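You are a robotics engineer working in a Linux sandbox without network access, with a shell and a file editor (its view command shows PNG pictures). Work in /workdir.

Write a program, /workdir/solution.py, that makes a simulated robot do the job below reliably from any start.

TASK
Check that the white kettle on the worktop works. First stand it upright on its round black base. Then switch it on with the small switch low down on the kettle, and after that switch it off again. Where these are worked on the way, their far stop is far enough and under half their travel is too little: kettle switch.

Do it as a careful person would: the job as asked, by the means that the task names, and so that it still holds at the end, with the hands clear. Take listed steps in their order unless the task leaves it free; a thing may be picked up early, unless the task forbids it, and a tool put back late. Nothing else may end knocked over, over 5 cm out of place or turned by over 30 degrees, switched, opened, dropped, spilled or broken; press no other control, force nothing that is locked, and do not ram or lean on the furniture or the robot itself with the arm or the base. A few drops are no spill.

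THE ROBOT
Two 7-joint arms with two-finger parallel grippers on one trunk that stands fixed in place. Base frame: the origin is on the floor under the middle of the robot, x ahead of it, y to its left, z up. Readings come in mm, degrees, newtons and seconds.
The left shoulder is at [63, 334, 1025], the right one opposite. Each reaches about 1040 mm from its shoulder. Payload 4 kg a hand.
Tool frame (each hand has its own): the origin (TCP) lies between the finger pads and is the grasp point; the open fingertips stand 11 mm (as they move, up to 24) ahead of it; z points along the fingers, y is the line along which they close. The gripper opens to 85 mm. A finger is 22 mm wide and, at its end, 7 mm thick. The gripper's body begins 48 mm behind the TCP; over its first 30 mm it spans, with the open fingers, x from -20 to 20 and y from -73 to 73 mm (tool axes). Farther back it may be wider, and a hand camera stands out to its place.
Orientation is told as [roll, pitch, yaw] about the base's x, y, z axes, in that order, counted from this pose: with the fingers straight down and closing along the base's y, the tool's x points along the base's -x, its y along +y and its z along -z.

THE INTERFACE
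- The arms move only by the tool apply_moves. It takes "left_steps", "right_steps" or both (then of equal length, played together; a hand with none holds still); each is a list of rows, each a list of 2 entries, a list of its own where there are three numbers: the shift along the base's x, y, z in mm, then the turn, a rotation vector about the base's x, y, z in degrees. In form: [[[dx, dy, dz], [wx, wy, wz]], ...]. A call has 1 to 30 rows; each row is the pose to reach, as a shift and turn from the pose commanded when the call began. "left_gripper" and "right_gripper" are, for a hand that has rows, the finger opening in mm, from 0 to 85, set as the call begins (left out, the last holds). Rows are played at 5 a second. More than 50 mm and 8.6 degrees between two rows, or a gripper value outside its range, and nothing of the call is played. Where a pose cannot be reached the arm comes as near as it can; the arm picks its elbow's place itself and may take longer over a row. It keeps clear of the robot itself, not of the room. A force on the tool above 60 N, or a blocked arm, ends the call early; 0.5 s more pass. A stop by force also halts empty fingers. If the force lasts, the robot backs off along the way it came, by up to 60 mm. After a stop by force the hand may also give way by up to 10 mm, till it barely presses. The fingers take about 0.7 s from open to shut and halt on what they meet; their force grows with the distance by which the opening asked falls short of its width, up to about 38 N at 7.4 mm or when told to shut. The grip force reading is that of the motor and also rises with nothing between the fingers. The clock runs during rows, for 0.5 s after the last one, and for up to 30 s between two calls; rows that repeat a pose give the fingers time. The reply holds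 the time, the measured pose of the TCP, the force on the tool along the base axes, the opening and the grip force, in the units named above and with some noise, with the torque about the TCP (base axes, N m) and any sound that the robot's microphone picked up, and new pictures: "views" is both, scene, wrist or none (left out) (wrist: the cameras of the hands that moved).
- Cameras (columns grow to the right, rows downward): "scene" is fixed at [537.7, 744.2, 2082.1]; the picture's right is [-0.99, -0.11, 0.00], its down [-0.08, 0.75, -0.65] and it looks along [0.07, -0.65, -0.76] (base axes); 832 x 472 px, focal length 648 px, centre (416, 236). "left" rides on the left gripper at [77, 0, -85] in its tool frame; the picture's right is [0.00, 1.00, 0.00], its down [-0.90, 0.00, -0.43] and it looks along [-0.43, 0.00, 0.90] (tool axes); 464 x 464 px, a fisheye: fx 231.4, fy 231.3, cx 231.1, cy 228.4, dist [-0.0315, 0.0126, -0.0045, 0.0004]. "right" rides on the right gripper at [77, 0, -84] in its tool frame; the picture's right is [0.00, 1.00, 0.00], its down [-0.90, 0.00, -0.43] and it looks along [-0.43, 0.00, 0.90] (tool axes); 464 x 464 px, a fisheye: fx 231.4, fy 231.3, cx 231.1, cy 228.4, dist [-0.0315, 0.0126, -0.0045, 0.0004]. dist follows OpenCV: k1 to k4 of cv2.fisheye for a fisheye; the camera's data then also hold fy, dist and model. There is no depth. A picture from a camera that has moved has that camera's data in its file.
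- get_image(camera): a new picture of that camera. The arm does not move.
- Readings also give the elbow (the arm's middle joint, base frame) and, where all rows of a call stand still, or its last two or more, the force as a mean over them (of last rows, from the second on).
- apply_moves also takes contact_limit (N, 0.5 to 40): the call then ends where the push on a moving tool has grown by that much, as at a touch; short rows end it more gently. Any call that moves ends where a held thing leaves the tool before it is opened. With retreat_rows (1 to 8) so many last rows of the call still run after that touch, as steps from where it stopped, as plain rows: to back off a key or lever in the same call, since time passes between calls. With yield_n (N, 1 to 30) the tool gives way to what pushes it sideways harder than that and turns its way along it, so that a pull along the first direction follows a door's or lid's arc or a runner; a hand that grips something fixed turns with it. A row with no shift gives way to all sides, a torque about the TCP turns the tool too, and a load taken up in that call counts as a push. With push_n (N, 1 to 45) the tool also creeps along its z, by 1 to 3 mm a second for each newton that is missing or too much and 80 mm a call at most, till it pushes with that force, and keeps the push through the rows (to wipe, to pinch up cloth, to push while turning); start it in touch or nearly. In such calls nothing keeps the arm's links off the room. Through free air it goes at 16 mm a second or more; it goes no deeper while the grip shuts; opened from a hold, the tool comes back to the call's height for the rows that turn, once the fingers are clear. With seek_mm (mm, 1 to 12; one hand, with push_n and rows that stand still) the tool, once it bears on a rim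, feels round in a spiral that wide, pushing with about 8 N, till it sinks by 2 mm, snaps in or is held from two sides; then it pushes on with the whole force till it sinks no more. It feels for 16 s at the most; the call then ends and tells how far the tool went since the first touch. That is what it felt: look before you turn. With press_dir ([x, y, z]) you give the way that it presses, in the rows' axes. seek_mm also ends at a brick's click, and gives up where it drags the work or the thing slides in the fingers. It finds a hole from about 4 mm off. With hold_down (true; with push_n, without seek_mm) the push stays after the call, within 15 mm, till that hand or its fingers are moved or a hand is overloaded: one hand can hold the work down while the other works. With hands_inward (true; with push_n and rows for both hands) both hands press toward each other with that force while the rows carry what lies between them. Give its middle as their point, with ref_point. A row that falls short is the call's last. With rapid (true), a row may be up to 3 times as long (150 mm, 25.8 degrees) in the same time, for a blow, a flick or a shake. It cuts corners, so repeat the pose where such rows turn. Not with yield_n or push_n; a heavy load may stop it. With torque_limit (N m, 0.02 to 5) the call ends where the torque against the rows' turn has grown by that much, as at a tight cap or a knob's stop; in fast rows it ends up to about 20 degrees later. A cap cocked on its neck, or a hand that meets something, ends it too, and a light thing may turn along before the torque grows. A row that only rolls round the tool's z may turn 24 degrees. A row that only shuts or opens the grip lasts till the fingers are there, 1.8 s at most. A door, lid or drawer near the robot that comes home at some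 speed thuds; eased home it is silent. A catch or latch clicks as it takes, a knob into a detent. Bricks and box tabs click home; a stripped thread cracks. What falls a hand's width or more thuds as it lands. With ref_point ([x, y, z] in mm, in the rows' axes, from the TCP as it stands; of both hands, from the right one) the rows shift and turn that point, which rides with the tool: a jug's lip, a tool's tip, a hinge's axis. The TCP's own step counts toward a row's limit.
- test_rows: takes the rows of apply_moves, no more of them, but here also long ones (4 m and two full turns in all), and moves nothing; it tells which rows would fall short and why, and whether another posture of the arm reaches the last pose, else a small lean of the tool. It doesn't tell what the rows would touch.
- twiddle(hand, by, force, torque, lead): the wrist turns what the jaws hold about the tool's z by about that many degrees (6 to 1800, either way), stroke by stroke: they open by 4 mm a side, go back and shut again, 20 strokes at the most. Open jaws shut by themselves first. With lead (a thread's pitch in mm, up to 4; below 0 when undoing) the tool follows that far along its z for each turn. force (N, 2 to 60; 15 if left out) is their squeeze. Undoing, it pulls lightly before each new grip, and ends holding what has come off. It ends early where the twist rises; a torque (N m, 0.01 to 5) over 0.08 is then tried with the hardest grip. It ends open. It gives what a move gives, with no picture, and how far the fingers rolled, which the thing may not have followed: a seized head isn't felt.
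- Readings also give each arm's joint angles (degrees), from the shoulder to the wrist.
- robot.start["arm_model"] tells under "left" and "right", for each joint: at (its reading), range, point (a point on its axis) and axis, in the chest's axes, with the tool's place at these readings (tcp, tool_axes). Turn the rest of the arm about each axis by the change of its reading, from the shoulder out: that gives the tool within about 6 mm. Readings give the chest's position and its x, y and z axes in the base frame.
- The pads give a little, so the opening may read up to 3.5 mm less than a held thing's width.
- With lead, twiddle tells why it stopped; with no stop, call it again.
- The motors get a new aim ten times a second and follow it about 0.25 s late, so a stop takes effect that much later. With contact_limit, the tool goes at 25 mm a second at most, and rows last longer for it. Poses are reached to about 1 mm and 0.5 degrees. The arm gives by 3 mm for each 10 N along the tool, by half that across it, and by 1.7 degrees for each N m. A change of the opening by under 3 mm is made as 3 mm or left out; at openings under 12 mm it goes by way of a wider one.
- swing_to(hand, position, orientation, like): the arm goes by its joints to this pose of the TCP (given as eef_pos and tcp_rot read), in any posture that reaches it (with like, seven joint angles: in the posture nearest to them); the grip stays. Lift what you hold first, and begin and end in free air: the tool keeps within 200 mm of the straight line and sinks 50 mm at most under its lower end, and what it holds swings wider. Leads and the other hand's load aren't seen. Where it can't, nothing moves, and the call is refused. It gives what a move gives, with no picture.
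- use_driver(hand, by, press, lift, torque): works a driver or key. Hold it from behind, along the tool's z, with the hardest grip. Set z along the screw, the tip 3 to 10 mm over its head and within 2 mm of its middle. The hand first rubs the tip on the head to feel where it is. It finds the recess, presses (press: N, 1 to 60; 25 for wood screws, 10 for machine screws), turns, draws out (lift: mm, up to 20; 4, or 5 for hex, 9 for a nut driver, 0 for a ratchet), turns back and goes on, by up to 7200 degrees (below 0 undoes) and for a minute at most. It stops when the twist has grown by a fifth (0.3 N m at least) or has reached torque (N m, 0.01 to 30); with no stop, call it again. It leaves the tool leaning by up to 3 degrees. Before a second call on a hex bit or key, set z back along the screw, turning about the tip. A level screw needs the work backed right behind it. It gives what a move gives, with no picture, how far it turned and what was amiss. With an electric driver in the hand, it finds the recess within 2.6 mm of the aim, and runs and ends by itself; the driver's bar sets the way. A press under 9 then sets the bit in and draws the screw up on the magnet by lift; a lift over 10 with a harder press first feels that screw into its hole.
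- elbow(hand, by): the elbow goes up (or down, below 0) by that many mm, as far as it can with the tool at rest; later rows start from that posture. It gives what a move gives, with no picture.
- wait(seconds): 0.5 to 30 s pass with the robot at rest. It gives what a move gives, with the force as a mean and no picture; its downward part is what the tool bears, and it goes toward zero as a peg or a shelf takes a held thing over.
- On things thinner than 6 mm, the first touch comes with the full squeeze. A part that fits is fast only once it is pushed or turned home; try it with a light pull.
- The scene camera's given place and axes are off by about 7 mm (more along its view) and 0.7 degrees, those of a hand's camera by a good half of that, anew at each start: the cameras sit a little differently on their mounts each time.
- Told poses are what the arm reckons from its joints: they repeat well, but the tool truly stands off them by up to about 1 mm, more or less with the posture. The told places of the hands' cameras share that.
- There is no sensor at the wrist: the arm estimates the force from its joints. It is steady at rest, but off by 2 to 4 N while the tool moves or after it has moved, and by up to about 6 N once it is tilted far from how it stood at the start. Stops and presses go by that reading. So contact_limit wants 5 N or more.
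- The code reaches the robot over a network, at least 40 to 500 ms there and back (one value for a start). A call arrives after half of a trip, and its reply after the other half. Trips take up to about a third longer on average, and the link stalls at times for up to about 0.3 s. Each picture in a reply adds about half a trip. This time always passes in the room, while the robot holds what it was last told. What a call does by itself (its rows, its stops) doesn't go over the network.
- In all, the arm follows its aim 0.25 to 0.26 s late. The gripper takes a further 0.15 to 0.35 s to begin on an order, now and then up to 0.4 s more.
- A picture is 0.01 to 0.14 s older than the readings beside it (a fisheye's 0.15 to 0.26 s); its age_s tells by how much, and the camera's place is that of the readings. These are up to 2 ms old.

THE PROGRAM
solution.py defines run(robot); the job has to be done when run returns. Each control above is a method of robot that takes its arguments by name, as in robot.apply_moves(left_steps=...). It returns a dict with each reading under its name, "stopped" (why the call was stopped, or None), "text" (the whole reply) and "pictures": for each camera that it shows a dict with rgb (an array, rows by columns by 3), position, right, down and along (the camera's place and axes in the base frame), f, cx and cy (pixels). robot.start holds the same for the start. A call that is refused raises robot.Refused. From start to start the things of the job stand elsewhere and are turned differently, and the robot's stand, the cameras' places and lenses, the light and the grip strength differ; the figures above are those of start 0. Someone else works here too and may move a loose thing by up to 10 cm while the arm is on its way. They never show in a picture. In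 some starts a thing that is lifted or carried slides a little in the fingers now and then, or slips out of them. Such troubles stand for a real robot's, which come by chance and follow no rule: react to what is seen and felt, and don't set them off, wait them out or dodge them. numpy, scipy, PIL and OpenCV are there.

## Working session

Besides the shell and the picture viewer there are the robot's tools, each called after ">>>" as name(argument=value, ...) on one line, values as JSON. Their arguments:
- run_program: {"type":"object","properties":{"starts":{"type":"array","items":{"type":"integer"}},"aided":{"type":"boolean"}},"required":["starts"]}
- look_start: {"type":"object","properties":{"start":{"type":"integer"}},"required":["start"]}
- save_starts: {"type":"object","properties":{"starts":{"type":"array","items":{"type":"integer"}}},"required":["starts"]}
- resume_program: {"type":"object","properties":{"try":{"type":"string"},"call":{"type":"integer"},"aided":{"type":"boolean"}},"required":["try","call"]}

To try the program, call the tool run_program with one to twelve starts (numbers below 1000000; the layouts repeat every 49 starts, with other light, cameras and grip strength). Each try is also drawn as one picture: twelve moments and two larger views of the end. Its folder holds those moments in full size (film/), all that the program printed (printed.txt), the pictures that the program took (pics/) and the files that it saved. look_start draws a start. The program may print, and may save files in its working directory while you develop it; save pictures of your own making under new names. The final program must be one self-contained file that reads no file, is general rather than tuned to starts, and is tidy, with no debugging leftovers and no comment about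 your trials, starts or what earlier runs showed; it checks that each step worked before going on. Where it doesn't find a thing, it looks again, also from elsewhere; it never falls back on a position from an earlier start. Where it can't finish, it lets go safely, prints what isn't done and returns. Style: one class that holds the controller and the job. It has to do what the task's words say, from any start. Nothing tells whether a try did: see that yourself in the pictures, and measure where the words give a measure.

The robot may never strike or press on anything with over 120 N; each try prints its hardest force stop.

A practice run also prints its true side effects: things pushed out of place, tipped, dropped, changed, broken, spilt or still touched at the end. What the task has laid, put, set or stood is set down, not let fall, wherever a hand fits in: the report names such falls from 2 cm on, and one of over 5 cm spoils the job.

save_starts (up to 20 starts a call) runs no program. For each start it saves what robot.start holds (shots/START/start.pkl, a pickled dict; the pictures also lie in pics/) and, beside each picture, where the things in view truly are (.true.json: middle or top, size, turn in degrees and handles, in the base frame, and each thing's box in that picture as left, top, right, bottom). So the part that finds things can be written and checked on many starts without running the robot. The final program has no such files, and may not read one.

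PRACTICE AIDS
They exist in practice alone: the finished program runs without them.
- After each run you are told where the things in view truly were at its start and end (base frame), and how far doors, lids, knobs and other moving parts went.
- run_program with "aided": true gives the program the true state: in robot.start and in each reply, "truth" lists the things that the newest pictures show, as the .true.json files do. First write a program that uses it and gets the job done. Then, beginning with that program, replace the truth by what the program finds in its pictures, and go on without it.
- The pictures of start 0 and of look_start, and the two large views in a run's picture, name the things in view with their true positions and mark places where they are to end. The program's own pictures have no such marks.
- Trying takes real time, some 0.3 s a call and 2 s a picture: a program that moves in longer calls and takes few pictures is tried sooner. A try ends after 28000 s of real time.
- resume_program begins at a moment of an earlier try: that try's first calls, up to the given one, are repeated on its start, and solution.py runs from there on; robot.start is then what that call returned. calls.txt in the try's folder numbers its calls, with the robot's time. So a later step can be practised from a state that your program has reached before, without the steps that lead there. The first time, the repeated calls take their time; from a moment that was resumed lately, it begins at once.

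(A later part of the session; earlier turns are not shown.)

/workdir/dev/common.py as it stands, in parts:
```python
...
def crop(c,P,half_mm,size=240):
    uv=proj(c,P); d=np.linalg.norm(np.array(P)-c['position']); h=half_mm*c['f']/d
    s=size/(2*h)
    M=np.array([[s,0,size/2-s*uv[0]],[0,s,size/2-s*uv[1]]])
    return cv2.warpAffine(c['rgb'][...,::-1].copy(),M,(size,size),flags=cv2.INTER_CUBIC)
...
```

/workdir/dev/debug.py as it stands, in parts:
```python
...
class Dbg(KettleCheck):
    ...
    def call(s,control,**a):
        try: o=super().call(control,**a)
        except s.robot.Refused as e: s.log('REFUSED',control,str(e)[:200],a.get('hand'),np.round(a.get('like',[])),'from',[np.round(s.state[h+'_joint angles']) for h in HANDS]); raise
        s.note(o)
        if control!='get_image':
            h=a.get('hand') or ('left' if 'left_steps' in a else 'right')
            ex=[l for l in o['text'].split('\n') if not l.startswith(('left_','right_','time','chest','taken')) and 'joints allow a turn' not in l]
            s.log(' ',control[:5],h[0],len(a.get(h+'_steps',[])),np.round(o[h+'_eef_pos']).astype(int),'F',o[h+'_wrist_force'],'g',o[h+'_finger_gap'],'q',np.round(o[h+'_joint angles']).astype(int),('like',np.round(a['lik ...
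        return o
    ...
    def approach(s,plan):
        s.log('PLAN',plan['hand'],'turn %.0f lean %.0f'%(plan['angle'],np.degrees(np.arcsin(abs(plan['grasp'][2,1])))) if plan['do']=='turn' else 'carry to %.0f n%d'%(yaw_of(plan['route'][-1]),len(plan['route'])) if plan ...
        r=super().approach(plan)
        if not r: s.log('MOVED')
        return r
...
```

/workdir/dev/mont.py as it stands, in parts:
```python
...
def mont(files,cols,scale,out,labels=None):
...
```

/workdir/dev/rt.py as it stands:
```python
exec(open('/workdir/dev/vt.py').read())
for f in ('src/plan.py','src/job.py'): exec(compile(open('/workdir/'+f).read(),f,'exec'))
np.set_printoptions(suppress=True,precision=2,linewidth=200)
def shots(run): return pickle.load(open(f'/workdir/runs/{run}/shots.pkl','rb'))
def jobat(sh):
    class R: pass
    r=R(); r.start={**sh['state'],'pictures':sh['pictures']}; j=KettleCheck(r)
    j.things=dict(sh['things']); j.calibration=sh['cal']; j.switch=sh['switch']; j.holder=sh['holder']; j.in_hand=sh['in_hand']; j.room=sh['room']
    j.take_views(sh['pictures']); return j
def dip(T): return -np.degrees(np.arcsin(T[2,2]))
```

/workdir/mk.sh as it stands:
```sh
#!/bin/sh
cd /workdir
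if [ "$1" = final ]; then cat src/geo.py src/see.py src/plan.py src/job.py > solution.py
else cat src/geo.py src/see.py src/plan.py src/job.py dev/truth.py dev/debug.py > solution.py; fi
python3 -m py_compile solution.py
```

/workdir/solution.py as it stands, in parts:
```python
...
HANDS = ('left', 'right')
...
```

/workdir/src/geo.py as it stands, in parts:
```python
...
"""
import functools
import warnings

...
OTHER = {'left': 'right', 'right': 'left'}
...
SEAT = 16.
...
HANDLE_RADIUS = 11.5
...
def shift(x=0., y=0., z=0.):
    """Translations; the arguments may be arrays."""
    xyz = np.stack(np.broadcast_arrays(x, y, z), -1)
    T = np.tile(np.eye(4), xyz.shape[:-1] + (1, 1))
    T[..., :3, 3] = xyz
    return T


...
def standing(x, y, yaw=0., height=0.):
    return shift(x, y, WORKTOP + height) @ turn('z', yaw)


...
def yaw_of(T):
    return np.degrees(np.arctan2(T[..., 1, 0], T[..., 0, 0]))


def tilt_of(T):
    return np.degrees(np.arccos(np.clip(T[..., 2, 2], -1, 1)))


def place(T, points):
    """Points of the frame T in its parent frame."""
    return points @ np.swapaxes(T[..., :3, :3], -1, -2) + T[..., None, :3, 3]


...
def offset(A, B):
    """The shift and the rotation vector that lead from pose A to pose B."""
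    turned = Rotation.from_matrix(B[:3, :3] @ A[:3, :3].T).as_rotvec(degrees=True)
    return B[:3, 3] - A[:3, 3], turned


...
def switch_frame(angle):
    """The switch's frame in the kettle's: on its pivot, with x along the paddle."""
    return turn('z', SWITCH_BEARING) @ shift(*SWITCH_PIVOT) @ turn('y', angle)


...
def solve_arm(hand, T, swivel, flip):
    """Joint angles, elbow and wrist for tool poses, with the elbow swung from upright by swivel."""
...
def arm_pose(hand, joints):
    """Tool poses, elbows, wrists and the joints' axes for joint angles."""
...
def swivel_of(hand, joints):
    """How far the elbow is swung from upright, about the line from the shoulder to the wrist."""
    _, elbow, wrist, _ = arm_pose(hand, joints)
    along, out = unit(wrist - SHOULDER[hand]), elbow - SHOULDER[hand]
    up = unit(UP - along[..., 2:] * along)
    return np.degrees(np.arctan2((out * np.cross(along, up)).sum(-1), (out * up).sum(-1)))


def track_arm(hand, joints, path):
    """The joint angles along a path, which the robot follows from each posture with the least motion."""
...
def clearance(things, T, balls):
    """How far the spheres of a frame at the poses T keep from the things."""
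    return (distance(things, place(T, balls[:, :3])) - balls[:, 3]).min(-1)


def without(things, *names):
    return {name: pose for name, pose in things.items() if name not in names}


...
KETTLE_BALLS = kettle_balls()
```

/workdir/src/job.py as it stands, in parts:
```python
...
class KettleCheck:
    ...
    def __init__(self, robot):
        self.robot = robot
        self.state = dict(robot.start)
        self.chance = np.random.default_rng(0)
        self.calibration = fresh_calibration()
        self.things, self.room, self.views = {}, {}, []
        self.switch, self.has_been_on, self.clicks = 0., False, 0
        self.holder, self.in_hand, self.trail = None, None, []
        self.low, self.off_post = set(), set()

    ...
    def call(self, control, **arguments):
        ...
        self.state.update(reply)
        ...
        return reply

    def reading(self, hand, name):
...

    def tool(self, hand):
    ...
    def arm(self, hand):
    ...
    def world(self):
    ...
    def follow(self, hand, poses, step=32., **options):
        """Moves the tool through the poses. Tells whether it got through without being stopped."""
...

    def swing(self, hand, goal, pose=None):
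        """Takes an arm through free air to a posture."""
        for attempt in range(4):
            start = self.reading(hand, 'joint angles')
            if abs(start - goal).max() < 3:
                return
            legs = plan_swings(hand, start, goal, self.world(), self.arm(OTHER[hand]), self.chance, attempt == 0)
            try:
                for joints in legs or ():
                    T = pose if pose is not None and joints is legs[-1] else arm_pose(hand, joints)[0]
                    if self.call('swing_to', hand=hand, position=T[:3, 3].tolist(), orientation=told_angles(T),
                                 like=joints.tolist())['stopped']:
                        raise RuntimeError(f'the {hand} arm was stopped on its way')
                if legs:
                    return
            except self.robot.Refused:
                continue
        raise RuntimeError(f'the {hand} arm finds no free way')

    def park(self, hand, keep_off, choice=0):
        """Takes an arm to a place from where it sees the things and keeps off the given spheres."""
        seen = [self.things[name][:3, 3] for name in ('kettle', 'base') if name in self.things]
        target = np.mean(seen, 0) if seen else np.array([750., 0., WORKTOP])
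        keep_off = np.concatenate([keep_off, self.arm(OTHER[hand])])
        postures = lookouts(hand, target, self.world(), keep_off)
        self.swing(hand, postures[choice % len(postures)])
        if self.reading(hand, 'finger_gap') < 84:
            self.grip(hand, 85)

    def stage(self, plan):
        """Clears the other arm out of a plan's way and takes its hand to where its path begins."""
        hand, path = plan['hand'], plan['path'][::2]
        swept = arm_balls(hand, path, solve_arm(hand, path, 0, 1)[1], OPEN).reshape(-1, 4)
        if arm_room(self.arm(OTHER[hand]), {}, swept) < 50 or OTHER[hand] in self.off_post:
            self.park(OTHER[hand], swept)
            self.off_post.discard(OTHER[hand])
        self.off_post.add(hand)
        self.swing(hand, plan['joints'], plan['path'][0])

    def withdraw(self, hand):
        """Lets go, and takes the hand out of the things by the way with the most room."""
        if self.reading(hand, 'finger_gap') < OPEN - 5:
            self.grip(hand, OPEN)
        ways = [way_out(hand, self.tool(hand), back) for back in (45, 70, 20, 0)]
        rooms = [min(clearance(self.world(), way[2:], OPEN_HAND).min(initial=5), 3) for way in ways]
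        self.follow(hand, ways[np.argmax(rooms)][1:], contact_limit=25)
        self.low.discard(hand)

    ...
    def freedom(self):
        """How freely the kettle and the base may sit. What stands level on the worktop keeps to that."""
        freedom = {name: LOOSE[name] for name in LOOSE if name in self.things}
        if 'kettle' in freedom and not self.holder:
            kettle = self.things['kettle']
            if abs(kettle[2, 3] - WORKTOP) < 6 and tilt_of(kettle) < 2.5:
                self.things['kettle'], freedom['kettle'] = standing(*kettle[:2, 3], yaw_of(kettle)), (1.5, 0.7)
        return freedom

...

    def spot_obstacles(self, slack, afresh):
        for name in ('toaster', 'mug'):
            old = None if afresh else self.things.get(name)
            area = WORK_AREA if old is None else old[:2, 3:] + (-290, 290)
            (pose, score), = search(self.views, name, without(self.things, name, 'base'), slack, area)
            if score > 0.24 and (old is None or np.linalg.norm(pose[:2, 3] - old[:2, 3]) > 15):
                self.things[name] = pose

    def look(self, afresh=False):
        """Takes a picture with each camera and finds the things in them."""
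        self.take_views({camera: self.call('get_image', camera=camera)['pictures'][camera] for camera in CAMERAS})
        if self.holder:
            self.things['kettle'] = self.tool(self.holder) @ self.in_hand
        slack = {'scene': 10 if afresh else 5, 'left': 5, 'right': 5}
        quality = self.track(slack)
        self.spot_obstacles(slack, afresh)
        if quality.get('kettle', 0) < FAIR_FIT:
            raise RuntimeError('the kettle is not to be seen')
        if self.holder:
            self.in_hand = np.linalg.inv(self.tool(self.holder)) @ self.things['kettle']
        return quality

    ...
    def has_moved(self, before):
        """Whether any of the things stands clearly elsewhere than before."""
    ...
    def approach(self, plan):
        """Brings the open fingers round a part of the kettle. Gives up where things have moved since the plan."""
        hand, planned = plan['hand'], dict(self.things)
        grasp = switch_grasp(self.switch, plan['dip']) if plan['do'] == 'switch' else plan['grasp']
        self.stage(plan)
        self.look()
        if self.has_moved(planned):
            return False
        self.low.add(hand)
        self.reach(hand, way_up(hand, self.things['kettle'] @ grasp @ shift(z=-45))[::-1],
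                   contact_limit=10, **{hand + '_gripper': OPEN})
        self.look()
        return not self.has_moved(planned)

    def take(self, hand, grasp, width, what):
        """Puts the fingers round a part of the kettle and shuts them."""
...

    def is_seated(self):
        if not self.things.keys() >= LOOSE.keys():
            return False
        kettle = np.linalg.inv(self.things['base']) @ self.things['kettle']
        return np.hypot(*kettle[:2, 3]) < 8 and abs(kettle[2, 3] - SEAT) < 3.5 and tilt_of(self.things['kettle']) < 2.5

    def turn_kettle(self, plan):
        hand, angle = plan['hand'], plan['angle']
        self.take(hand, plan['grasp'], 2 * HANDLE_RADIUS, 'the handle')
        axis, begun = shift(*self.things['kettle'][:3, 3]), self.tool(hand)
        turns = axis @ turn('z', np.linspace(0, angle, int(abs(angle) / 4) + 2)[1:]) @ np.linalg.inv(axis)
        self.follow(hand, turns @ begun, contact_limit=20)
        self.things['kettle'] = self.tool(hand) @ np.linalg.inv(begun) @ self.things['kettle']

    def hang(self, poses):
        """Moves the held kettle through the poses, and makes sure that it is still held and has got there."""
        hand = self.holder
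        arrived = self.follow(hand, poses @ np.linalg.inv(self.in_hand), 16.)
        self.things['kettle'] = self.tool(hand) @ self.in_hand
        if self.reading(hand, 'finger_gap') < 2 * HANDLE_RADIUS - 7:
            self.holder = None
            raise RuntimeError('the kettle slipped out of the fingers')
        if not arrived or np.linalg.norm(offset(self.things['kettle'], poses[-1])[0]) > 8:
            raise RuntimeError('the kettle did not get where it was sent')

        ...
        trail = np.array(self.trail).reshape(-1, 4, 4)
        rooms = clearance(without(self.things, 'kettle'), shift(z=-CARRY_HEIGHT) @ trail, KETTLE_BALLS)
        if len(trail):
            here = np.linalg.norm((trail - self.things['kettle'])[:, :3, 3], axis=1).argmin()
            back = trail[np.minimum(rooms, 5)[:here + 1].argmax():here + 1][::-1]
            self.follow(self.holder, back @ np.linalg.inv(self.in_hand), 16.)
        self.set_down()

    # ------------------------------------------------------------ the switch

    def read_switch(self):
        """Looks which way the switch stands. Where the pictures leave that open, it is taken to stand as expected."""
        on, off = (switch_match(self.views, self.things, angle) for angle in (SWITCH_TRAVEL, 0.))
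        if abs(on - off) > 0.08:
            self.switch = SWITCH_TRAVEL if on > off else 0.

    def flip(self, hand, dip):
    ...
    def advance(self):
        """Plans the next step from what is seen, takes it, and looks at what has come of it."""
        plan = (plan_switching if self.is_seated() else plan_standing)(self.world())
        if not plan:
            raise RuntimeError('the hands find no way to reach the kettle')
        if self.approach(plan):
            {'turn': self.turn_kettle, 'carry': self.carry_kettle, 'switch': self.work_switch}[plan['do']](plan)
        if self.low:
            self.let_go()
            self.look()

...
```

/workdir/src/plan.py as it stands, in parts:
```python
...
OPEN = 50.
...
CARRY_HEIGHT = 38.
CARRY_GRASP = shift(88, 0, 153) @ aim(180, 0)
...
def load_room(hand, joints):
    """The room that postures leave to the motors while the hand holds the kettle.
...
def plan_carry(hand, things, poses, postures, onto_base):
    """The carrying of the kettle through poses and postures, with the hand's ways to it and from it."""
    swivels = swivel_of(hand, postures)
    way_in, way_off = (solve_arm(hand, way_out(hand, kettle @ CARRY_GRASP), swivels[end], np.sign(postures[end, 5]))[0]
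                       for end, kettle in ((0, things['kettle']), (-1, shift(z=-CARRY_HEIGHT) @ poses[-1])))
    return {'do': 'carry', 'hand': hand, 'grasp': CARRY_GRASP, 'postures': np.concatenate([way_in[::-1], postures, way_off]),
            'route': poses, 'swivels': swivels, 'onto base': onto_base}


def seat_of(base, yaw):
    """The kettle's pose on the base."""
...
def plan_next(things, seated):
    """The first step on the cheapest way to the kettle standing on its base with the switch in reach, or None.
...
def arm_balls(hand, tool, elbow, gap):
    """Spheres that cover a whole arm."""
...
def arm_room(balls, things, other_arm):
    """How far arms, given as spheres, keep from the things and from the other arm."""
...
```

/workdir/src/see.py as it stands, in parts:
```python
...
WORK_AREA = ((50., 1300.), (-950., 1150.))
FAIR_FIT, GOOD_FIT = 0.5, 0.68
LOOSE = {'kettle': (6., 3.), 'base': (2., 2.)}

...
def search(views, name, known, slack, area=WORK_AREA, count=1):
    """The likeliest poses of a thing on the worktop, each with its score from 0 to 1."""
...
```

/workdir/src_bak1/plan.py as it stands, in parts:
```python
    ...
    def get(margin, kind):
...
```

```bash
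cd /workdir && python3 - <<'EOF'
s=open('src/plan.py').read()
s=s.replace("(-1, shift(z=-CARRY_HEIGHT) @ poses[-1])","(-1, shift(z=onto_base * SEAT - CARRY_HEIGHT) @ poses[-1])")
open('src/plan.py','w').write(s)

s=open('src/see.py').read()
s=s.replace("LOOSE = {'kettle': (6., 3.), 'base': (2., 2.)}","LOOSE = {'kettle': (6., 3.), 'base': (1.5, 0.5)}")
open('src/see.py','w').write(s)

s=open('src/job.py').read()
def rep(a,b,cnt=1):
    global s
    assert s.count(a)>=1,a
    s=s.replace(a,b)
def between(a,b,new):
    global s
    i=s.index(a); j=s.index(b,i); s=s[:i]+new+s[j:]
rep("self.holder, self.in_hand, self.trail = None, None, []","self.holder, self.in_hand, self.level, self.trail = None, None, 0., []")
rep("def swing(self, hand, goal, pose=None):","def swing(self, hand, goal):")
rep("T = pose if pose is not None and joints is legs[-1] else arm_pose(hand, joints)[0]","T = arm_pose(hand, joints)[0]")
between("    def park(self","    def park(self",'''    def steer_elbow(self, hand, swivel):
        """Swings the elbow about the resting hand. It can be steered only on the side where it is."""
        now = swivel_of(hand, self.reading(hand, 'joint angles'))
        if abs(swivel - now) > 3 and swivel * now > 0 and abs(swivel) > 10:
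            heights = solve_arm(hand, self.tool(hand), np.array([[now], [swivel]]), 1)[1][:, 2]
            if self.call('elbow', hand=hand, by=float(heights[1] - heights[0]))['stopped']:
                raise RuntimeError(f'the {hand} elbow was stopped')

''')
between("    def stage(self","    def withdraw",'''    def stage(self, hand, postures):
        """Clears the other arm out of the way of a run of postures, and takes this arm to the first of them."""
        swept = arm_balls(hand, *arm_pose(hand, postures[::2])[:2], OPEN).reshape(-1, 4)
        if arm_room(self.arm(OTHER[hand]), {}, swept) < 50 or OTHER[hand] in self.off_post:
            self.park(OTHER[hand], swept)
            self.off_post.discard(OTHER[hand])
        self.off_post.add(hand)
        self.swing(hand, postures[0])
        self.steer_elbow(hand, swivel_of(hand, postures[0]))

''')
rep("self.stage(plan)","self.stage(hand, plan['postures'])")
rep('''        if 'kettle' in freedom and not self.holder:
''','''        if 'base' in freedom:
            self.things['base'] = standing(*self.things['base'][:2, 3])
        if 'kettle' in freedom and not self.holder:
''')
between("    def spot_obstacles","    def look(",'''    def spot_obstacles(self, slack, afresh):
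        """Finds the toaster and the mug. Each is taken to stay where it was unless it shows clearly better elsewhere."""
        for name in ('toaster', 'mug'):
            old = None if afresh else self.things.get(name)
            areas = [WORK_AREA] if old is None else [old[:2, 3:] + (-reach, reach + 1) for reach in (290, 160)]
            (pose, score), *here = (search(self.views, name, without(self.things, name, 'base'), slack, area)[0] for area in areas)
            if score > max([0.24] + [score_here + 0.08 for _, score_here in here]):
                self.things[name] = pose

''')
between("    def is_seated","    def turn_kettle",'''    def is_seated(self):
        """Whether the kettle stands upright in the middle of its base. The cord may lie between them."""
        if not self.things.keys() >= LOOSE.keys():
            return False
        moved = (self.things['kettle'] - seat_of(self.things['base'], 0))[:3, 3]
        return np.hypot(*moved[:2]) < 8 and -4 < moved[2] < 10 and tilt_of(self.things['kettle']) < 5

''')
between("    def hang(","    # ------------------------------------------------------------ the switch",'''    def hang(self, pose):
        """Moves the held kettle to a pose, and makes sure that it is still held and has got there.

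        Heights count from the one last asked for, since the arm may sag.
        """
        hand, target = self.holder, pose @ np.linalg.inv(self.in_hand)
        arrived = self.follow(hand, [shift(z=self.tool(hand)[2, 3] - self.level) @ target], 16.)
        self.level, self.things['kettle'] = target[2, 3], self.tool(hand) @ self.in_hand
        if self.reading(hand, 'finger_gap') < 2 * HANDLE_RADIUS - 7:
            self.holder = None
            raise RuntimeError('the kettle slipped out of the fingers')
        short = (pose - self.things['kettle'])[:3, 3]
        over_base = np.linalg.norm((pose - self.things['base'])[:2, 3]) < 100
        if not arrived or np.hypot(*short[:2]) > 8 or (short[2] > 12 and not over_base):
            raise RuntimeError('the kettle did not get where it was sent')

    def carry_step(self, begin, end):
        """Takes the held kettle from one (pose, swivel) to the next, with the elbow set so that it drifts as planned."""
        hand = self.holder
        path = np.array([self.tool(hand), end[0] @ np.linalg.inv(self.in_hand)])
        drift = np.diff(swivel_of(hand, track_arm(hand, self.reading(hand, 'joint angles')[None], path)[0]))[0]
        self.steer_elbow(hand, (begin[1] + end[1] - drift) / 2)
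        self.hang(end[0])

    def carry_kettle(self, plan):
        hand, stations, planned = plan['hand'], list(zip(plan['route'], plan['swivels'])), dict(self.things)
        self.take(hand, CARRY_GRASP, 2 * HANDLE_RADIUS, 'the handle')
        self.steer_elbow(hand, stations[0][1])
        self.holder, self.in_hand, self.level = hand, np.linalg.inv(self.tool(hand)) @ self.things['kettle'], self.tool(hand)[2, 3]
        self.has_been_on, self.trail = False, stations[:1]
        self.hang(stations[0][0])
        for count, station in enumerate(stations[1:]):
            if count % 5 == 0:
                self.look()
                if self.has_moved({**planned, 'kettle': self.things['kettle']}):
                    raise RuntimeError('a thing has been moved while the kettle was on its way')
            self.trail.append(station)
            self.carry_step(*self.trail[-2:])
        self.steer_elbow(hand, stations[-1][1])
        if plan['onto base']:
            self.centre_kettle(yaw_of(stations[-1][0]))
        self.set_down()

    def centre_kettle(self, yaw):
        """Brings the held kettle level over the middle of its base."""
        for tolerance in (1.2, 1.5, 2, 3, 5):
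            self.look()
            above = standing(*self.things['base'][:2, 3], yaw, CARRY_HEIGHT - 4)
            moved, turned = offset(self.things['kettle'], above)
            if np.hypot(*moved[:2]) < tolerance and np.hypot(*turned[:2]) < tolerance:
                return
            if np.hypot(*moved[:2]) > 30:
                break
            self.hang(above)
        raise RuntimeError('the kettle does not come to rest over its base')

    def set_down(self):
        """Lowers the held kettle until it stands."""
        hand, self.holder = self.holder, None
        self.follow(hand, [shift(z=-CARRY_HEIGHT - 25) @ self.tool(hand)], 3., contact_limit=8)
        self.things['kettle'] = self.tool(hand) @ self.in_hand

    def put_back(self):
        """Takes the held kettle back along its trail until it can stand freely, and sets it down."""
        others = without(self.things, 'kettle')
        with contextlib.suppress(RuntimeError):
            while len(self.trail) > 1 and clearance(others, shift(z=-CARRY_HEIGHT) @ self.things['kettle'], KETTLE_BALLS) < 8:
                self.carry_step(self.trail.pop(), self.trail[-1])
        if self.holder:
            self.set_down()

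''')
rep("plan = (plan_switching if self.is_seated() else plan_standing)(self.world())","plan = plan_next(self.world(), self.is_seated())")
open('src/job.py','w').write(s)
g=open('src/geo.py').read()
g=g.replace("import functools\n","import contextlib\nimport functools\n")
open('src/geo.py','w').write(g)
d=open('dev/debug.py').read()
d=d.replace("np.round(plan['joints']))","np.round(plan['postures'][0]),plan.get('swivels',np.array([])).round().astype(int).tolist())")
d=d.replace("'q',np.round(o[h+'_joint angles']).astype(int),","'q',np.round(o[h+'_joint angles']).astype(int),'s%.0f'%swivel_of(h,np.array(o[h+'_joint angles'])),'t%.0f'%load_room(h,np.array(o[h+'_joint angles'])) if s.holder else '',")
d=d.replace("'carry to %.0f n%d'%(yaw_of(plan['route'][-1]),len(plan['route']))","'carry to %.0f n%d %s'%(yaw_of(plan['route'][-1]),len(plan['route']),plan['onto base'])")
d=d.replace("' | '.join(e[:160] for e in ex))","' | '.join(e[:100].replace('the force on the tool changed by as much as was asked; the commanded pose now lies','touch') for e in ex))")
open('dev/debug.py','w').write(d)
EOF
./mk.sh
```

```text
(no output)
```

>>> run_program(starts=[9,8,34,42], aided=true)

```text
start 9: the program ran to its end; ended at 180 s after 87 calls; force stops 0; side effects: none; picture: runs/019_start9/film.png
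truly, at the start (base frame, mm): kettle middle [622.0, -32.0, 1008.0], turned 177.0 degrees; kettle base top [894.0, 185.0, 927.0], turned -78.0 degrees; kettle switch middle [604.0, 66.0, 932.0], turned to -0.0 degrees (shut 0.0, open 14.0); mug middle [642.0, 253.0, 957.0], turned 164.0 degrees; kettle lid middle [650.0, -34.0, 1109.0], turned to -0.0 degrees (shut 0.0, open 82.0)
truly, at the end (base frame, mm): kettle middle [862.0, 180.0, 1024.0], turned -172.0 degrees; kettle switch middle [825.0, 272.0, 948.0], turned to 0.0 degrees (shut 0.0, open 14.0); kettle lid middle [890.0, 183.0, 1125.0], turned to -0.0 degrees (shut 0.0, open 82.0); mug middle [642.0, 253.0, 957.0], turned 164.0 degrees; kettle base middle [894.0, 184.0, 921.0], turned 12.0 degrees
truly, parts that move: kettle switch turns from 0 (shut) to 14 (open) degrees: -0 at the start, -0 to 14 on the way, 0 at the end; kettle lid turns from 0 (shut) to 82 (open) degrees: -0 at the start, -0 to -0 on the way, -0 at the end; toaster browning dial turns from 0 (shut) to 250 (open) degrees: 100 at the start, 100 to 100 on the way, 100 at the end; top pantry unit drawer slides from 0 (shut) to 475 (open) mm: 0 at the start, 0 to 0 on the way, 0 at the end; toaster lever slides from 0 (shut) to 76 (open) mm: -0 at the start, -0 to -0 on the way, -0 at the end; toaster cancel button slides from 0 (shut) to 2 (open) mm: -0 at the start, -0 to -0 on the way, -0 at the end; second pantry unit drawer slides from 0 (shut) to 475 (open) mm: 0 at the start, 0 to 0 on the way, 0 at the end
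The kettle stands on its base and has been switched on and off.

start 8: the program ran to its end; ended at 219 s after 103 calls; force stops 0; side effects: none; picture: runs/019_start8/film.png
truly, at the start (base frame, mm): kettle middle [612.0, -80.0, 1008.0], turned -96.0 degrees; kettle base top [856.0, -42.0, 927.0], turned -149.0 degrees; kettle switch middle [513.0, -92.0, 932.0], turned to -0.0 degrees (shut 0.0, open 14.0); kettle lid middle [615.0, -52.0, 1109.0], turned to -0.0 degrees (shut 0.0, open 82.0); mug middle [616.0, 196.0, 957.0], turned 164.0 degrees
truly, at the end (base frame, mm): kettle middle [827.0, -39.0, 1024.0], turned 174.0 degrees; kettle switch middle [812.0, 60.0, 948.0], turned to 0.0 degrees (shut 0.0, open 14.0); kettle lid middle [855.0, -42.0, 1125.0], turned to -0.0 degrees (shut 0.0, open 82.0); mug middle [616.0, 196.0, 957.0], turned 164.0 degrees; kettle base middle [856.0, -42.0, 921.0], turned -59.0 degrees; toaster browning dial middle [741.0, -317.0, 948.0], turned to 100.0 degrees (shut 0.0, open 250.0); kettle base plug middle [1108.0, -22.0, 1080.0], turned -86.0 degrees
truly, parts that move: kettle switch turns from 0 (shut) to 14 (open) degrees: -0 at the start, -0 to 14 on the way, 0 at the end; kettle lid turns from 0 (shut) to 82 (open) degrees: -0 at the start, -0 to -0 on the way, -0 at the end; toaster browning dial turns from 0 (shut) to 250 (open) degrees: 100 at the start, 100 to 100 on the way, 100 at the end; toaster lever slides from 0 (shut) to 76 (open) mm: -0 at the start, -0 to -0 on the way, -0 at the end; toaster cancel button slides from 0 (shut) to 2 (open) mm: -0 at the start, -0 to -0 on the way, -0 at the end; top pantry unit drawer slides from 0 (shut) to 475 (open) mm: 0 at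 the start, 0 to 0 on the way, 0 at the end; second pantry unit drawer slides from 0 (shut) to 475 (open) mm: 0 at the start, 0 to 0 on the way, 0 at the end
The kettle stands on its base and has been switched on and off.

start 34: the program ran to its end; ended at 253 s after 139 calls; force stops 0; side effects: none; picture: runs/019_start34/film.png
truly, at the start (base frame, mm): kettle middle [595.0, -54.0, 1008.0], turned -142.0 degrees; kettle base top [1004.0, -44.0, 927.0], turned -137.0 degrees; kettle switch middle [517.0, 8.0, 932.0], turned to -0.0 degrees (shut 0.0, open 14.0); kettle lid middle [617.0, -37.0, 1109.0], turned to -0.0 degrees (shut 0.0, open 82.0); mug middle [655.0, 171.0, 957.0], turned 154.0 degrees; toaster browning dial middle [691.0, -356.0, 948.0], turned to 100.0 degrees (shut 0.0, open 250.0); toaster lever middle [803.0, -337.0, 1036.0], slid to -0.0 (shut 0.0, open 76.0)
truly, at the end (base frame, mm): kettle middle [986.0, -71.0, 1024.0], turned -131.0 degrees; kettle switch middle [897.0, -25.0, 948.0], turned to 0.0 degrees (shut 0.0, open 14.0); kettle lid middle [1005.0, -50.0, 1125.0], turned to -0.0 degrees (shut 0.0, open 82.0); mug middle [655.0, 171.0, 957.0], turned 154.0 degrees; kettle base plug middle [1102.0, -128.0, 1080.0], turned -96.0 degrees; toaster browning dial middle [691.0, -356.0, 948.0], turned to 100.0 degrees (shut 0.0, open 250.0); toaster lever middle [803.0, -337.0, 1036.0], slid to -0.0 (shut 0.0, open 76.0); kettle base middle [1004.0, -44.0, 921.0], turned -47.0 degrees; kettle base cord middle [1112.0, -11.0, 987.0]
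truly, parts that move: kettle switch turns from 0 (shut) to 14 (open) degrees: -0 at the start, -0 to 14 on the way, 0 at the end; kettle lid turns from 0 (shut) to 82 (open) degrees: -0 at the start, -0 to -0 on the way, -0 at the end; toaster browning dial turns from 0 (shut) to 250 (open) degrees: 100 at the start, 100 to 100 on the way, 100 at the end; toaster lever slides from 0 (shut) to 76 (open) mm: -0 at the start, -0 to -0 on the way, -0 at the end; toaster cancel button slides from 0 (shut) to 2 (open) mm: -0 at the start, -0 to -0 on the way, -0 at the end; top pantry unit drawer slides from 0 (shut) to 475 (open) mm: 0 at the start, 0 to 0 on the way, 0 at the end
The kettle stands on its base and has been switched on and off.

start 42: the program ran to its end; ended at 236 s after 132 calls; force stops 0; side effects: none; picture: runs/019_start42/film.png
truly, at the start (base frame, mm): kettle middle [572.0, -39.0, 1008.0], turned -11.0 degrees; kettle base top [957.0, 167.0, 927.0], turned 104.0 degrees; kettle switch middle [578.0, -138.0, 932.0], turned to -0.0 degrees (shut 0.0, open 14.0); kettle lid middle [545.0, -33.0, 1109.0], turned to -0.0 degrees (shut 0.0, open 82.0); mug middle [586.0, 211.0, 957.0], turned 165.0 degrees
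truly, at the end (base frame, mm): kettle middle [926.0, 161.0, 1024.0], turned -171.0 degrees; kettle switch middle [887.0, 252.0, 948.0], turned to 0.0 degrees (shut 0.0, open 14.0); kettle lid middle [954.0, 165.0, 1125.0], turned to -0.0 degrees (shut 0.0, open 82.0); mug middle [586.0, 211.0, 957.0], turned 165.0 degrees; toaster browning dial middle [726.0, -299.0, 948.0], turned to 100.0 degrees (shut 0.0, open 250.0); kettle base middle [957.0, 167.0, 921.0], turned -166.0 degrees; tap spout middle [879.0, 728.0, 1182.0], turned to 0.0 degrees (shut 0.0, open 60.0); toaster lever middle [832.0, -259.0, 1036.0], slid to -0.0 (shut 0.0, open 76.0)
truly, parts that move: kettle switch turns from 0 (shut) to 14 (open) degrees: -0 at the start, -0 to 14 on the way, 0 at the end; kettle lid turns from 0 (shut) to 82 (open) degrees: -0 at the start, -0 to -0 on the way, -0 at the end; toaster browning dial turns from 0 (shut) to 250 (open) degrees: 100 at the start, 100 to 100 on the way, 100 at the end; toaster lever slides from 0 (shut) to 76 (open) mm: -0 at the start, -0 to -0 on the way, -0 at the end; toaster cancel button slides from 0 (shut) to 2 (open) mm: -0 at the start, -0 to -0 on the way, -0 at the end; top pantry unit drawer slides from 0 (shut) to 475 (open) mm: 0 at the start, 0 to 0 on the way, 0 at the end; tap spout turns from 0 (shut) to 60 (open) degrees: 0 at the start, 0 to 0 on the way, 0 at the end; tap lever turns from 0 (shut) to 40 (open) degrees: -0 at the start, -0 to -0 on the way, -0 at the end
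The kettle stands on its base and has been switched on and off.
```

```bash
cd /workdir && sed -n '/carry to/,$p' runs/019_start34/log.txt | cut -c1-165
```

```text
  52.5 PLAN right carry to -172 n19 True [ 40.  17.  67. 110.  74. -92. -64.] [-20, -20, -20, -20, -20, -20, -30, -30, -40, -40, -50, -60, -70, -80, -80, -80, -80, -
  58.4   swing r 0 [ 664 -361 1243] F [-0.1, -1.4, 3.8] g 50.4 q [-26  30 -74  75 -97 -86  -5] s40   
  58.4 REFUSED swing_to it found no way there; nothing moved right [  9.  22.   3.  95.  -3. -90. -38.] from [array([-21.,  -0.,  -4.,  72., -30.,  89.,  56.]), arra
  58.4 REFUSED swing_to it found no way there; nothing moved right [ -4.  24. -45. 101.  -8. -62. -43.] from [array([-21.,  -0.,  -4.,  72., -30.,  89.,  56.]), arra
  66.5   swing r 0 [ 752 -337 1625] F [-5.9, -1.1, -0.6] g 50.4 q [ -2  16   8  64  43 -25 -54] s-3   
  70.6   swing r 0 [ 550 -148 1290] F [-1.0, 0.3, 0.0] g 50.4 q [ 38  13  63 112  77 -88 -63] s-15   
  71.6   elbow r 0 [ 551 -148 1290] F [-1.6, 0.1, -1.0] g 50.4 q [ 40  14  67 112  76 -90 -64] s-16   
  71.6 LOOK5 k q0.92 [620.7 -35.7 910.2] y-122 t0.1 err[0.2 0.  0.2 0. ] ; b q0.75 [1004.1  -44.2  910.2] y-0 t0.1 err[ 0.1 -0.2  0.2  0. ] tt0 0.1s
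  82.3   apply r 9 [ 550 -149 1063] F [-0.4, 1.2, -1.4] g 50.4 q [   8   39   30  129   69 -102  -22] s-18   
  82.3 LOOK6 k q0.83 [620.3 -35.8 910.5] y-122 t0.1 err[-0.1 -0.1  0.5 -0.1] ; b q0.83 [1003.7  -44.3  910.7] y-0 t0.1 err[-0.3 -0.3  0.7  0. ] tt0 0.1s
  85.6   apply r 3 [ 573 -110 1064] F [-1.8, -0.1, -1.9] g 50.4 q [ 12  39  27 125  63 -97 -24] s-17   
  87.4   apply r 3 [ 573 -110 1064] F [-1.5, -0.6, -1.3] g 22.8 q [ 12  39  27 125  63 -97 -24] s-17   
  88.5   elbow r 0 [ 573 -110 1064] F [-1.8, -0.7, -1.1] g 22.8 q [ 15  40  31 125  63 -99 -25] s-19   
  89.9   apply r 3 [ 576 -111 1098] F [-2.2, 0.9, -15.7] g 22.8 q [ 17  34  33 124  65 -95 -32] s-18 t23  
  89.9 LOOK7 k q0.69 [620.4 -39.4 943.2] y-122 t1.1 err[-1.1 -1.7  0.2 -0.3] ; b q0.84 [1003.3  -46.1  909.5] y-0 t0.3 err[-0.7 -2.1 -0.5  0. ] tt1 0.1s
  92.6   apply r 2 [ 599 -110 1102] F [-1.3, 1.0, -14.1] g 22.8 q [ 15  36  31 119  63 -95 -33] s-18 t27  
  94.0   apply r 3 [ 623  -86 1102] F [-2.2, 1.1, -14.1] g 22.8 q [ 18  37  30 115  60 -91 -36] s-18 t33  
  95.8   apply r 2 [ 636 -103 1102] F [-1.0, 1.3, -16.3] g 22.8 q [ 21  35  31 120  51 -86 -33] s-18 t26  
  97.0   apply r 3 [ 660  -77 1102] F [-0.7, 0.3, -14.7] g 22.8 q [ 23  37  29 116  48 -82 -34] s-17 t29  
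  99.1   apply r 3 [ 683  -53 1101] F [-1.3, -0.2, -15.4] g 22.8 q [ 25  39  29 111  45 -78 -36] s-18 t34  
  99.1 LOOK8 k q0.76 [741.2   9.2 945.7] y-132 t1.3 err[ 0.5 -1.9 -0.3  0.3] ; b q0.77 [1003.7  -44.5  910.8] y-0 t0.2 err[-0.3 -0.5  0.8  0. ] tt1 0.1s
 101.3   elbow r 0 [ 684  -53 1101] F [-0.8, 0.1, -15.1] g 22.8 q [ 26  39  29 111  45 -79 -36] s-18 t35  
 103.0   apply r 2 [ 707  -53 1101] F [-1.4, 0.2, -13.4] g 22.8 q [ 24  41  28 107  44 -78 -38] s-18 t31  
 104.4   elbow r 0 [ 706  -53 1104] F [-2.5, 0.3, -13.5] g 22.8 q [ 33  45  43 107  41 -85 -46] s-29 t34  
 105.8   apply r 2 [ 720  -69 1102] F [-3.0, -0.6, -15.9] g 22.0 q [ 38  43  44 111  31 -77 -42] s-29 t40  
 107.1   elbow r 0 [ 720  -69 1102] F [-3.3, -0.2, -15.7] g 22.0 q [ 38  43  44 111  30 -77 -42] s-29 t40  
 108.1   apply r 2 [ 744  -70 1101] F [-4.4, -1.6, -16.2] g 22.0 q [ 36  45  43 107  31 -76 -44] s-29 t31  
 109.6   elbow r 0 [ 744  -70 1101] F [-4.4, -0.8, -16.6] g 22.0 q [ 38  46  45 107  30 -76 -45] s-31 t32  
 110.8   apply r 2 [ 759  -81 1101] F [-3.5, -2.2, -15.5] g 22.0 q [ 42  45  45 108  20 -67 -41] s-31 t37  
 112.4   elbow r 0 [ 759  -82 1103] F [-3.0, -1.7, -15.8] g 22.0 q [ 50  52  59 108  19 -71 -52] s-43 t44  
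 114.5   apply r 3 [ 784  -58 1101] F [-1.3, -0.5, -14.3] g 22.0 q [ 50  53  58 103  17 -66 -53] s-44 t33  
 114.5 LOOK9 k q0.80 [852.6 -28.  941.9] y-155 t5.5 err[-8.5 -4.1 -1.1 -0.2] ; b q0.51 [1013.8  -45.2  906.3] y-0 t0.2 err[ 9.8 -1.2 -3.7  0. ] tt6 1.4s
 118.1   elbow r 0 [ 784  -58 1101] F [-1.9, -0.9, -12.9] g 22.0 q [ 54  59  68 103  16 -68 -62] s-54 t33  
 119.5   apply r 2 [ 775  -68 1098] F [-3.1, -1.0, -14.4] g 22.0 q [ 58  63  68 106   2 -66 -58] s-57 t45  
 120.9   elbow r 0 [ 775  -68 1099] F [-3.9, -0.2, -15.6] g 22.0 q [ 60  67  73 106   1 -67 -64] s-63 t33  
 122.4   apply r 3 [ 799  -43 1098] F [-4.0, -0.2, -14.8] g 22.0 q [ 60  68  73 100   0 -60 -64] s-63 t38  
 123.9   elbow r 0 [ 799  -44 1098] F [-4.6, -0.4, -14.4] g 22.0 q [ 62  75  81 100  -1 -60 -74] s-73 t30  
 125.9   apply r 2 [ 796  -54 1099] F [-4.0, -0.3, -15.1] g 22.0 q [ 67  76  82 100  -6 -46 -70] s-75 t52  
 127.2   elbow r 0 [ 796  -54 1099] F [-4.1, -1.1, -15.0] g 22.0 q [ 67  78  85 100  -5 -46 -74] s-78 t52  
 129.1   apply r 2 [ 819  -53 1099] F [-3.1, -1.3, -14.3] g 22.0 q [ 64  78  84  96  -5 -44 -74] s-78 t42  
 130.3   apply r 2 [ 844  -56 1099] F [-3.3, 0.4, -14.7] g 22.0 q [ 62  78  84  91  -5 -42 -74] s-78 t31  
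 130.3 LOOK10 k q0.86 [927.1 -50.7 944. ] y-175 t2.8 err[-4.8 -1.4 -0.   0.3] ; b q0.46 [1013.8  -45.2  910. ] y0 t0.0 err[ 9.8 -1.2  0.   0. ] tt3 1.2s
 133.6   apply r 2 [ 867  -54 1098] F [-2.8, 1.1, -14.3] g 22.0 q [ 57  82  84  86 -10 -44 -74] s-80 t17  
 134.8   apply r 2 [ 891  -56 1098] F [-3.9, -0.9, -15.2] g 22.0 q [ 54  82  84  81  -9 -43 -74] s-80 t6  
 136.0   apply r 2 [ 915  -55 1079] F [-1.3, -0.7, -13.1] g 22.0 q [ 51  84  84  75 -12 -40 -73] s-82 t-7  
 136.0 LOOK11 k q0.89 [1004.1  -45.3  928.3] y-172 t1.0 err[-0.6 -0.7  0.3 -0.1] ; b q0.82 [1003.8  -44.3  910. ] y-0 t0.3 err[-0.2 -0.3  0.   0. ] tt1 0.2s
 139.9   apply r 21 [ 914  -56 1077] F [-3.2, 0.8, -6.5] g 22.0 q [ 51  86  85  75 -16 -40 -72] s-84   stopped in row 11 (right hand): the force on the tool changed 
 142.8   apply r 3 [ 914  -56 1073] F [-2.3, -0.8, -0.6] g 50.0 q [ 51  86  84  75 -16 -40 -72] s-83   
 154.2   apply r 11 [ 871  -68 1291] F [-3.4, 0.1, -0.4] g 50.0 q [ 55  60  85  76  16 -36 -81] s-69   
 154.2 LOOK12 k q0.94 [1006.4  -47.6  926.1] y-172 t0.2 err[0.7 0.1 0.1 0.2] ; b q0.80 [1004.4  -44.8  909.6] y-0 t0.1 err[ 0.4 -0.8 -0.4  0. ] tt0 0.2s
 154.2 PLAN right turn 40 lean 10 [ 26.  32.  -0.  56.  47.  30. -42.] []
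 159.4   swing r 0 [ 883  -88 1216] F [-1.6, -0.6, 0.2] g 50.0 q [ 34  39  22  62  40  12 -53] s-16   
 161.2   swing r 0 [ 837  -74 1291] F [-1.0, 0.5, 0.9] g 50.0 q [ 27  32   1  56  46  30 -41] s-1   
 161.2 LOOK13 k q0.94 [1006.5  -47.9  926.2] y-172 t0.2 err[ 0.8 -0.2  0.2  0.2] ; b q0.82 [1004.4  -44.8  909.8] y-0 t0.1 err[ 0.4 -0.8 -0.2  0. ] tt0 0.1s
 169.5   apply r 7 [ 873  -63 1127] F [-0.8, -1.9, 0.2] g 50.0 q [ 25  44   0  56  43  29 -39] s-0   
 169.5 LOOK14 k q0.90 [1006.4  -47.8  926.1] y-172 t0.1 err[ 0.7 -0.1  0.1  0.1] ; b q0.79 [1004.6  -44.7  909.6] y-0 t0.1 err[ 0.6 -0.7 -0.4  0. ] tt0 0.1s
 172.8   apply r 3 [ 911  -61 1104] F [-0.7, -0.4, -1.2] g 50.0 q [ 23  50  -2  46  41  31 -35] s1   
 174.6   apply r 3 [ 911  -61 1105] F [-0.7, -0.2, -0.8] g 24.1 q [ 23  50  -2  46  41  31 -35] s1   
 177.9   apply r 11 [ 942 -119 1104] F [-2.2, -1.6, -1.1] g 24.1 q [ -5  68 -63  20  24  51  50] s60   
 179.7   apply r 3 [ 942 -118 1104] F [-0.9, -0.9, -1.2] g 50.0 q [ -5  68 -63  19  24  51  50] s60   
 188.8   apply r 9 [ 879 -152 1290] F [-0.9, 0.4, -0.8] g 50.0 q [-16  53 -69  33  22  46  48] s60   
 188.8 LOOK15 k q0.91 [1006.2  -47.4  926. ] y-131 t0.3 err[ 1.9 -0.8 -0.  -0.1] ; b q0.78 [1004.7  -44.9  909.7] y-0 t0.0 err[ 0.7 -0.9 -0.3  0. ] tt0 0.1s
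 188.8 PLAN left switch dip 46 [ 28.  36.   0.  44.  21.  39. -28.] []
 194.1   swing r 0 [ 470 -290 1291] F [0.1, -1.2, -0.6] g 50.0 q [ -8  -6   1  78 -19  79  32] s0   
 195.9   apply r 3 [ 470 -290 1290] F [0.0, -1.8, -0.3] g 84.7 q [ -8  -6   0  78 -18  79  31] s0   
 200.9   swing l 0 [ 818   -1 1290] F [0.9, 0.2, -1.1] g 85.0 q [ 28  36   0  43  21  40 -27] s0   
 200.9 LOOK16 k q0.93 [1006.1  -45.6  926.1] y-131 t0.3 err[ 1.8  1.   0.1 -0. ] ; b q0.81 [1004.7  -43.2  909.8] y-0 t0.1 err[ 0.7  0.8 -0.2  0. ] tt0 0.1s
 214.9   apply l 12 [854 -16 987] F [-0.1, -1.0, 1.1] g 50.4 q [ 28  56   0  44  18  38 -27] s0   
 214.9 LOOK17 k q0.89 [1005.4  -45.5  926.5] y-131 t0.3 err[ 1.1  1.1  0.5 -0.1] ; b q0.82 [1004.   -43.   910.1] y-0 t0.1 err[-0.   1.   0.1  0. ] tt0 0.1s
 214.9 SWITCH [0.69, 0.46, 0.3] true 0.0
 218.3   apply l 3 [884 -22 957] F [0.4, -0.8, 0.2] g 50.4 q [ 27  63   0  34  18  41 -25] s-0   
 220.1   apply l 3 [884 -22 956] F [1.1, -1.4, 0.7] g 25.9 q [ 27  63   0  34  18  41 -24] s-0   
 221.1   apply l 1 [884 -22 954] F [1.1, -0.9, 3.6] g 25.9 q [ 28  60   3  43  20  31 -29] s2   
 221.9   apply l 1 [884 -22 951] F [1.0, -1.9, 5.0] g 25.9 q [ 30  59   8  50  21  22 -34] s7   
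 222.7   apply l 1 [885 -22 945] F [3.5, -2.7, 2.1] g 25.9 q [ 32  59  12  54  22  16 -39] s11   
 223.5   apply l 1 [885 -22 943] F [1.8, -1.0, 1.7] g 25.9 q [ 35  59  18  58  22  10 -43] s16   heard: click
 225.2   apply l 3 [884 -22 943] F [-0.6, -0.6, 0.9] g 50.4 q [ 36  59  18  58  22  10 -43] s16   
 226.3   apply l 2 [846 -14 967] F [-0.1, -1.0, 0.8] g 50.4 q [ 40  53  23  68  22   6 -45] s19   
 226.3 LOOK18 k q0.89 [1006.2  -45.3  926.7] y-131 t0.3 err[0.9 1.3 0.7 0.1] ; b q0.89 [1004.5  -42.8  909.9] y-0 t0.1 err[ 0.5  1.2 -0.1  0. ] tt0 0.1s
 226.3 SWITCH [0.09, 0.22, 0.59] true 14.0
 229.7   apply l 3 [886 -21 942] F [0.9, -0.8, 2.0] g 50.4 q [ 36  59  19  58  22   9 -43] s16   
 231.5   apply l 3 [885 -22 943] F [1.0, -0.9, 3.0] g 25.9 q [ 36  59  19  58  22   9 -43] s16   
 233.1   apply l 1 [885 -22 945] F [0.3, -1.1, -2.7] g 25.9 q [ 32  59  11  52  22  18 -37] s9   
 233.9   apply l 1 [885 -22 953] F [-3.6, 0.6, 0.1] g 25.9 q [ 28  60   2  46  24  28 -33] s2   
 235.5   apply l 1 [886 -22 954] F [-2.3, 0.2, 3.4] g 25.9 q [ 27  61   0  40  22  34 -30] s-0   heard: click
 237.1   apply l 3 [886 -22 952] F [-0.8, -1.7, 0.7] g 50.4 q [ 27  62  -1  40  22  34 -29] s-1   
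 238.2   apply l 2 [854 -16 989] F [-1.0, -0.4, -1.5] g 50.4 q [ 27  56  -2  44  22  39 -28] s-2   
 238.2 LOOK19 k q0.88 [1007.3  -45.3  926.3] y-131 t0.2 err[1.  2.3 0.3 0.2] ; b q0.87 [1004.3  -42.6  909.8] y-0 t0.0 err[ 0.3  1.4 -0.2  0. ] tt0 0.1s
 238.2 SWITCH [0.62, 0.44, 0.26] true 0.0
 252.5   apply l 14 [ 784    7 1290] F [0.2, -2.6, -2.7] g 50.4 q [ 30  30   0  52  22  38 -30] s0   
 252.5 LOOK20 k q0.91 [1008.2  -45.3  926.2] y-131 t0.5 err[1.8 2.3 0.2 0.4] ; b q0.83 [1005.   -42.5  910. ] y-0 t0.0 err[ 1.   1.5 -0.   0. ] tt0 0.1s
```

View /workdir/runs/019_start34/film.png

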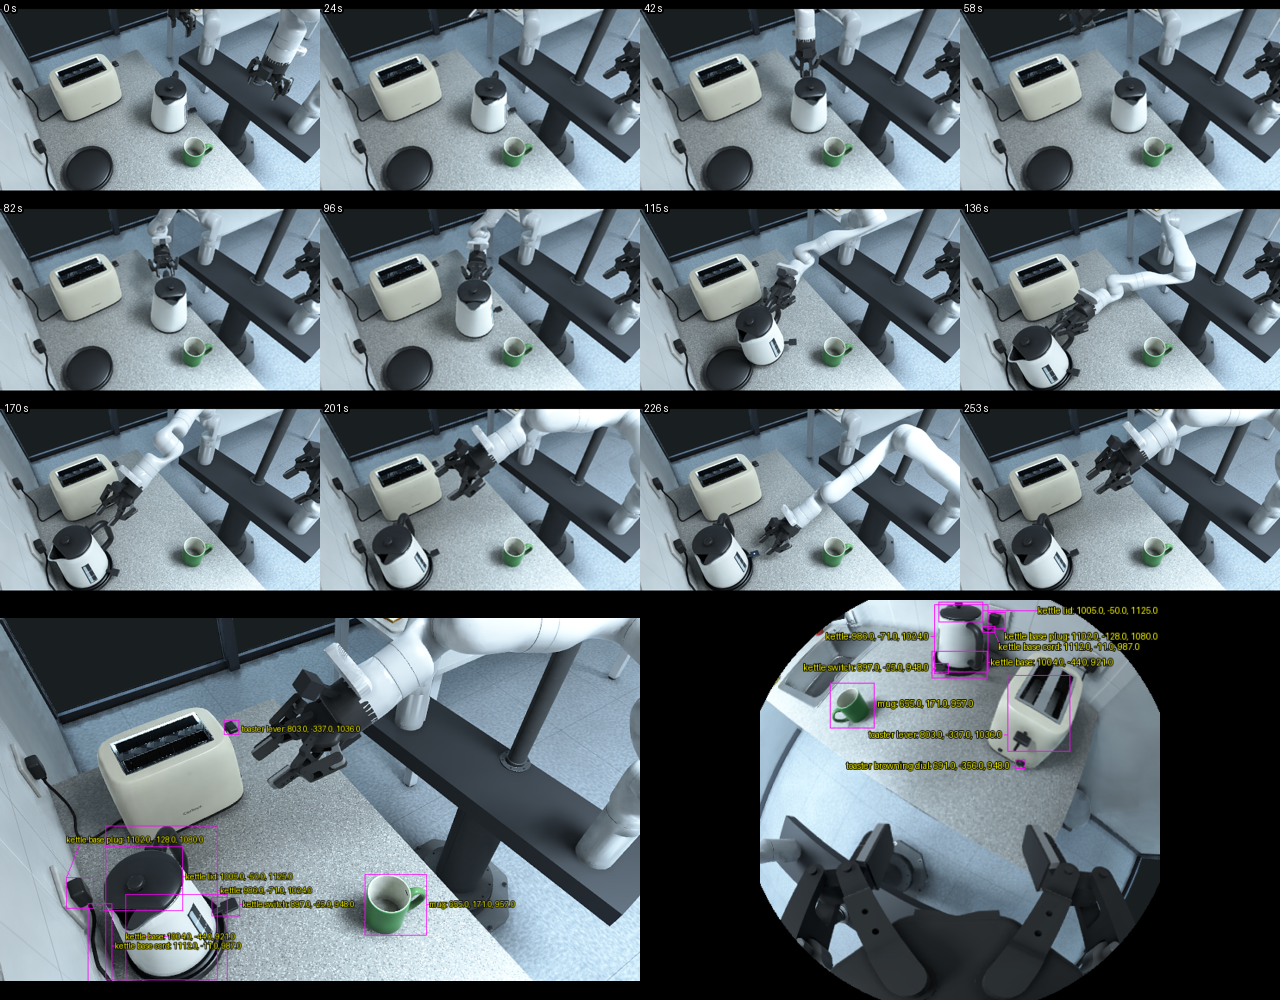

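```bash
cd /workdir && cat > dev/t2.py <<'EOF'
exec(open('/workdir/dev/rt.py').read())
from common import crop
ims=[];lab=[]
for run in sys.argv[1:]:
    for i,sh in enumerate(shots(run)):
        st=sh['state']
        for h in HANDS:
            if st[h+'_eef_pos'][2]<1010:
                K=sh['things']['kettle']; P=place(K@switch_frame(0),np.array([(30,0,0)]))[0]
                ims.append(crop(sh['pictures'][h],P,45,220)); lab.append(f"{run.split('start')[1]}:{i} {sh['truth'].get('kettle switch',{}).get('now')}")
mont(ims,6,1,'/workdir/out/a.png',lab)
EOF
python3 dev/t2.py 019_start34 019_start9 019_start8 019_start42
```

```text
(no output)
```

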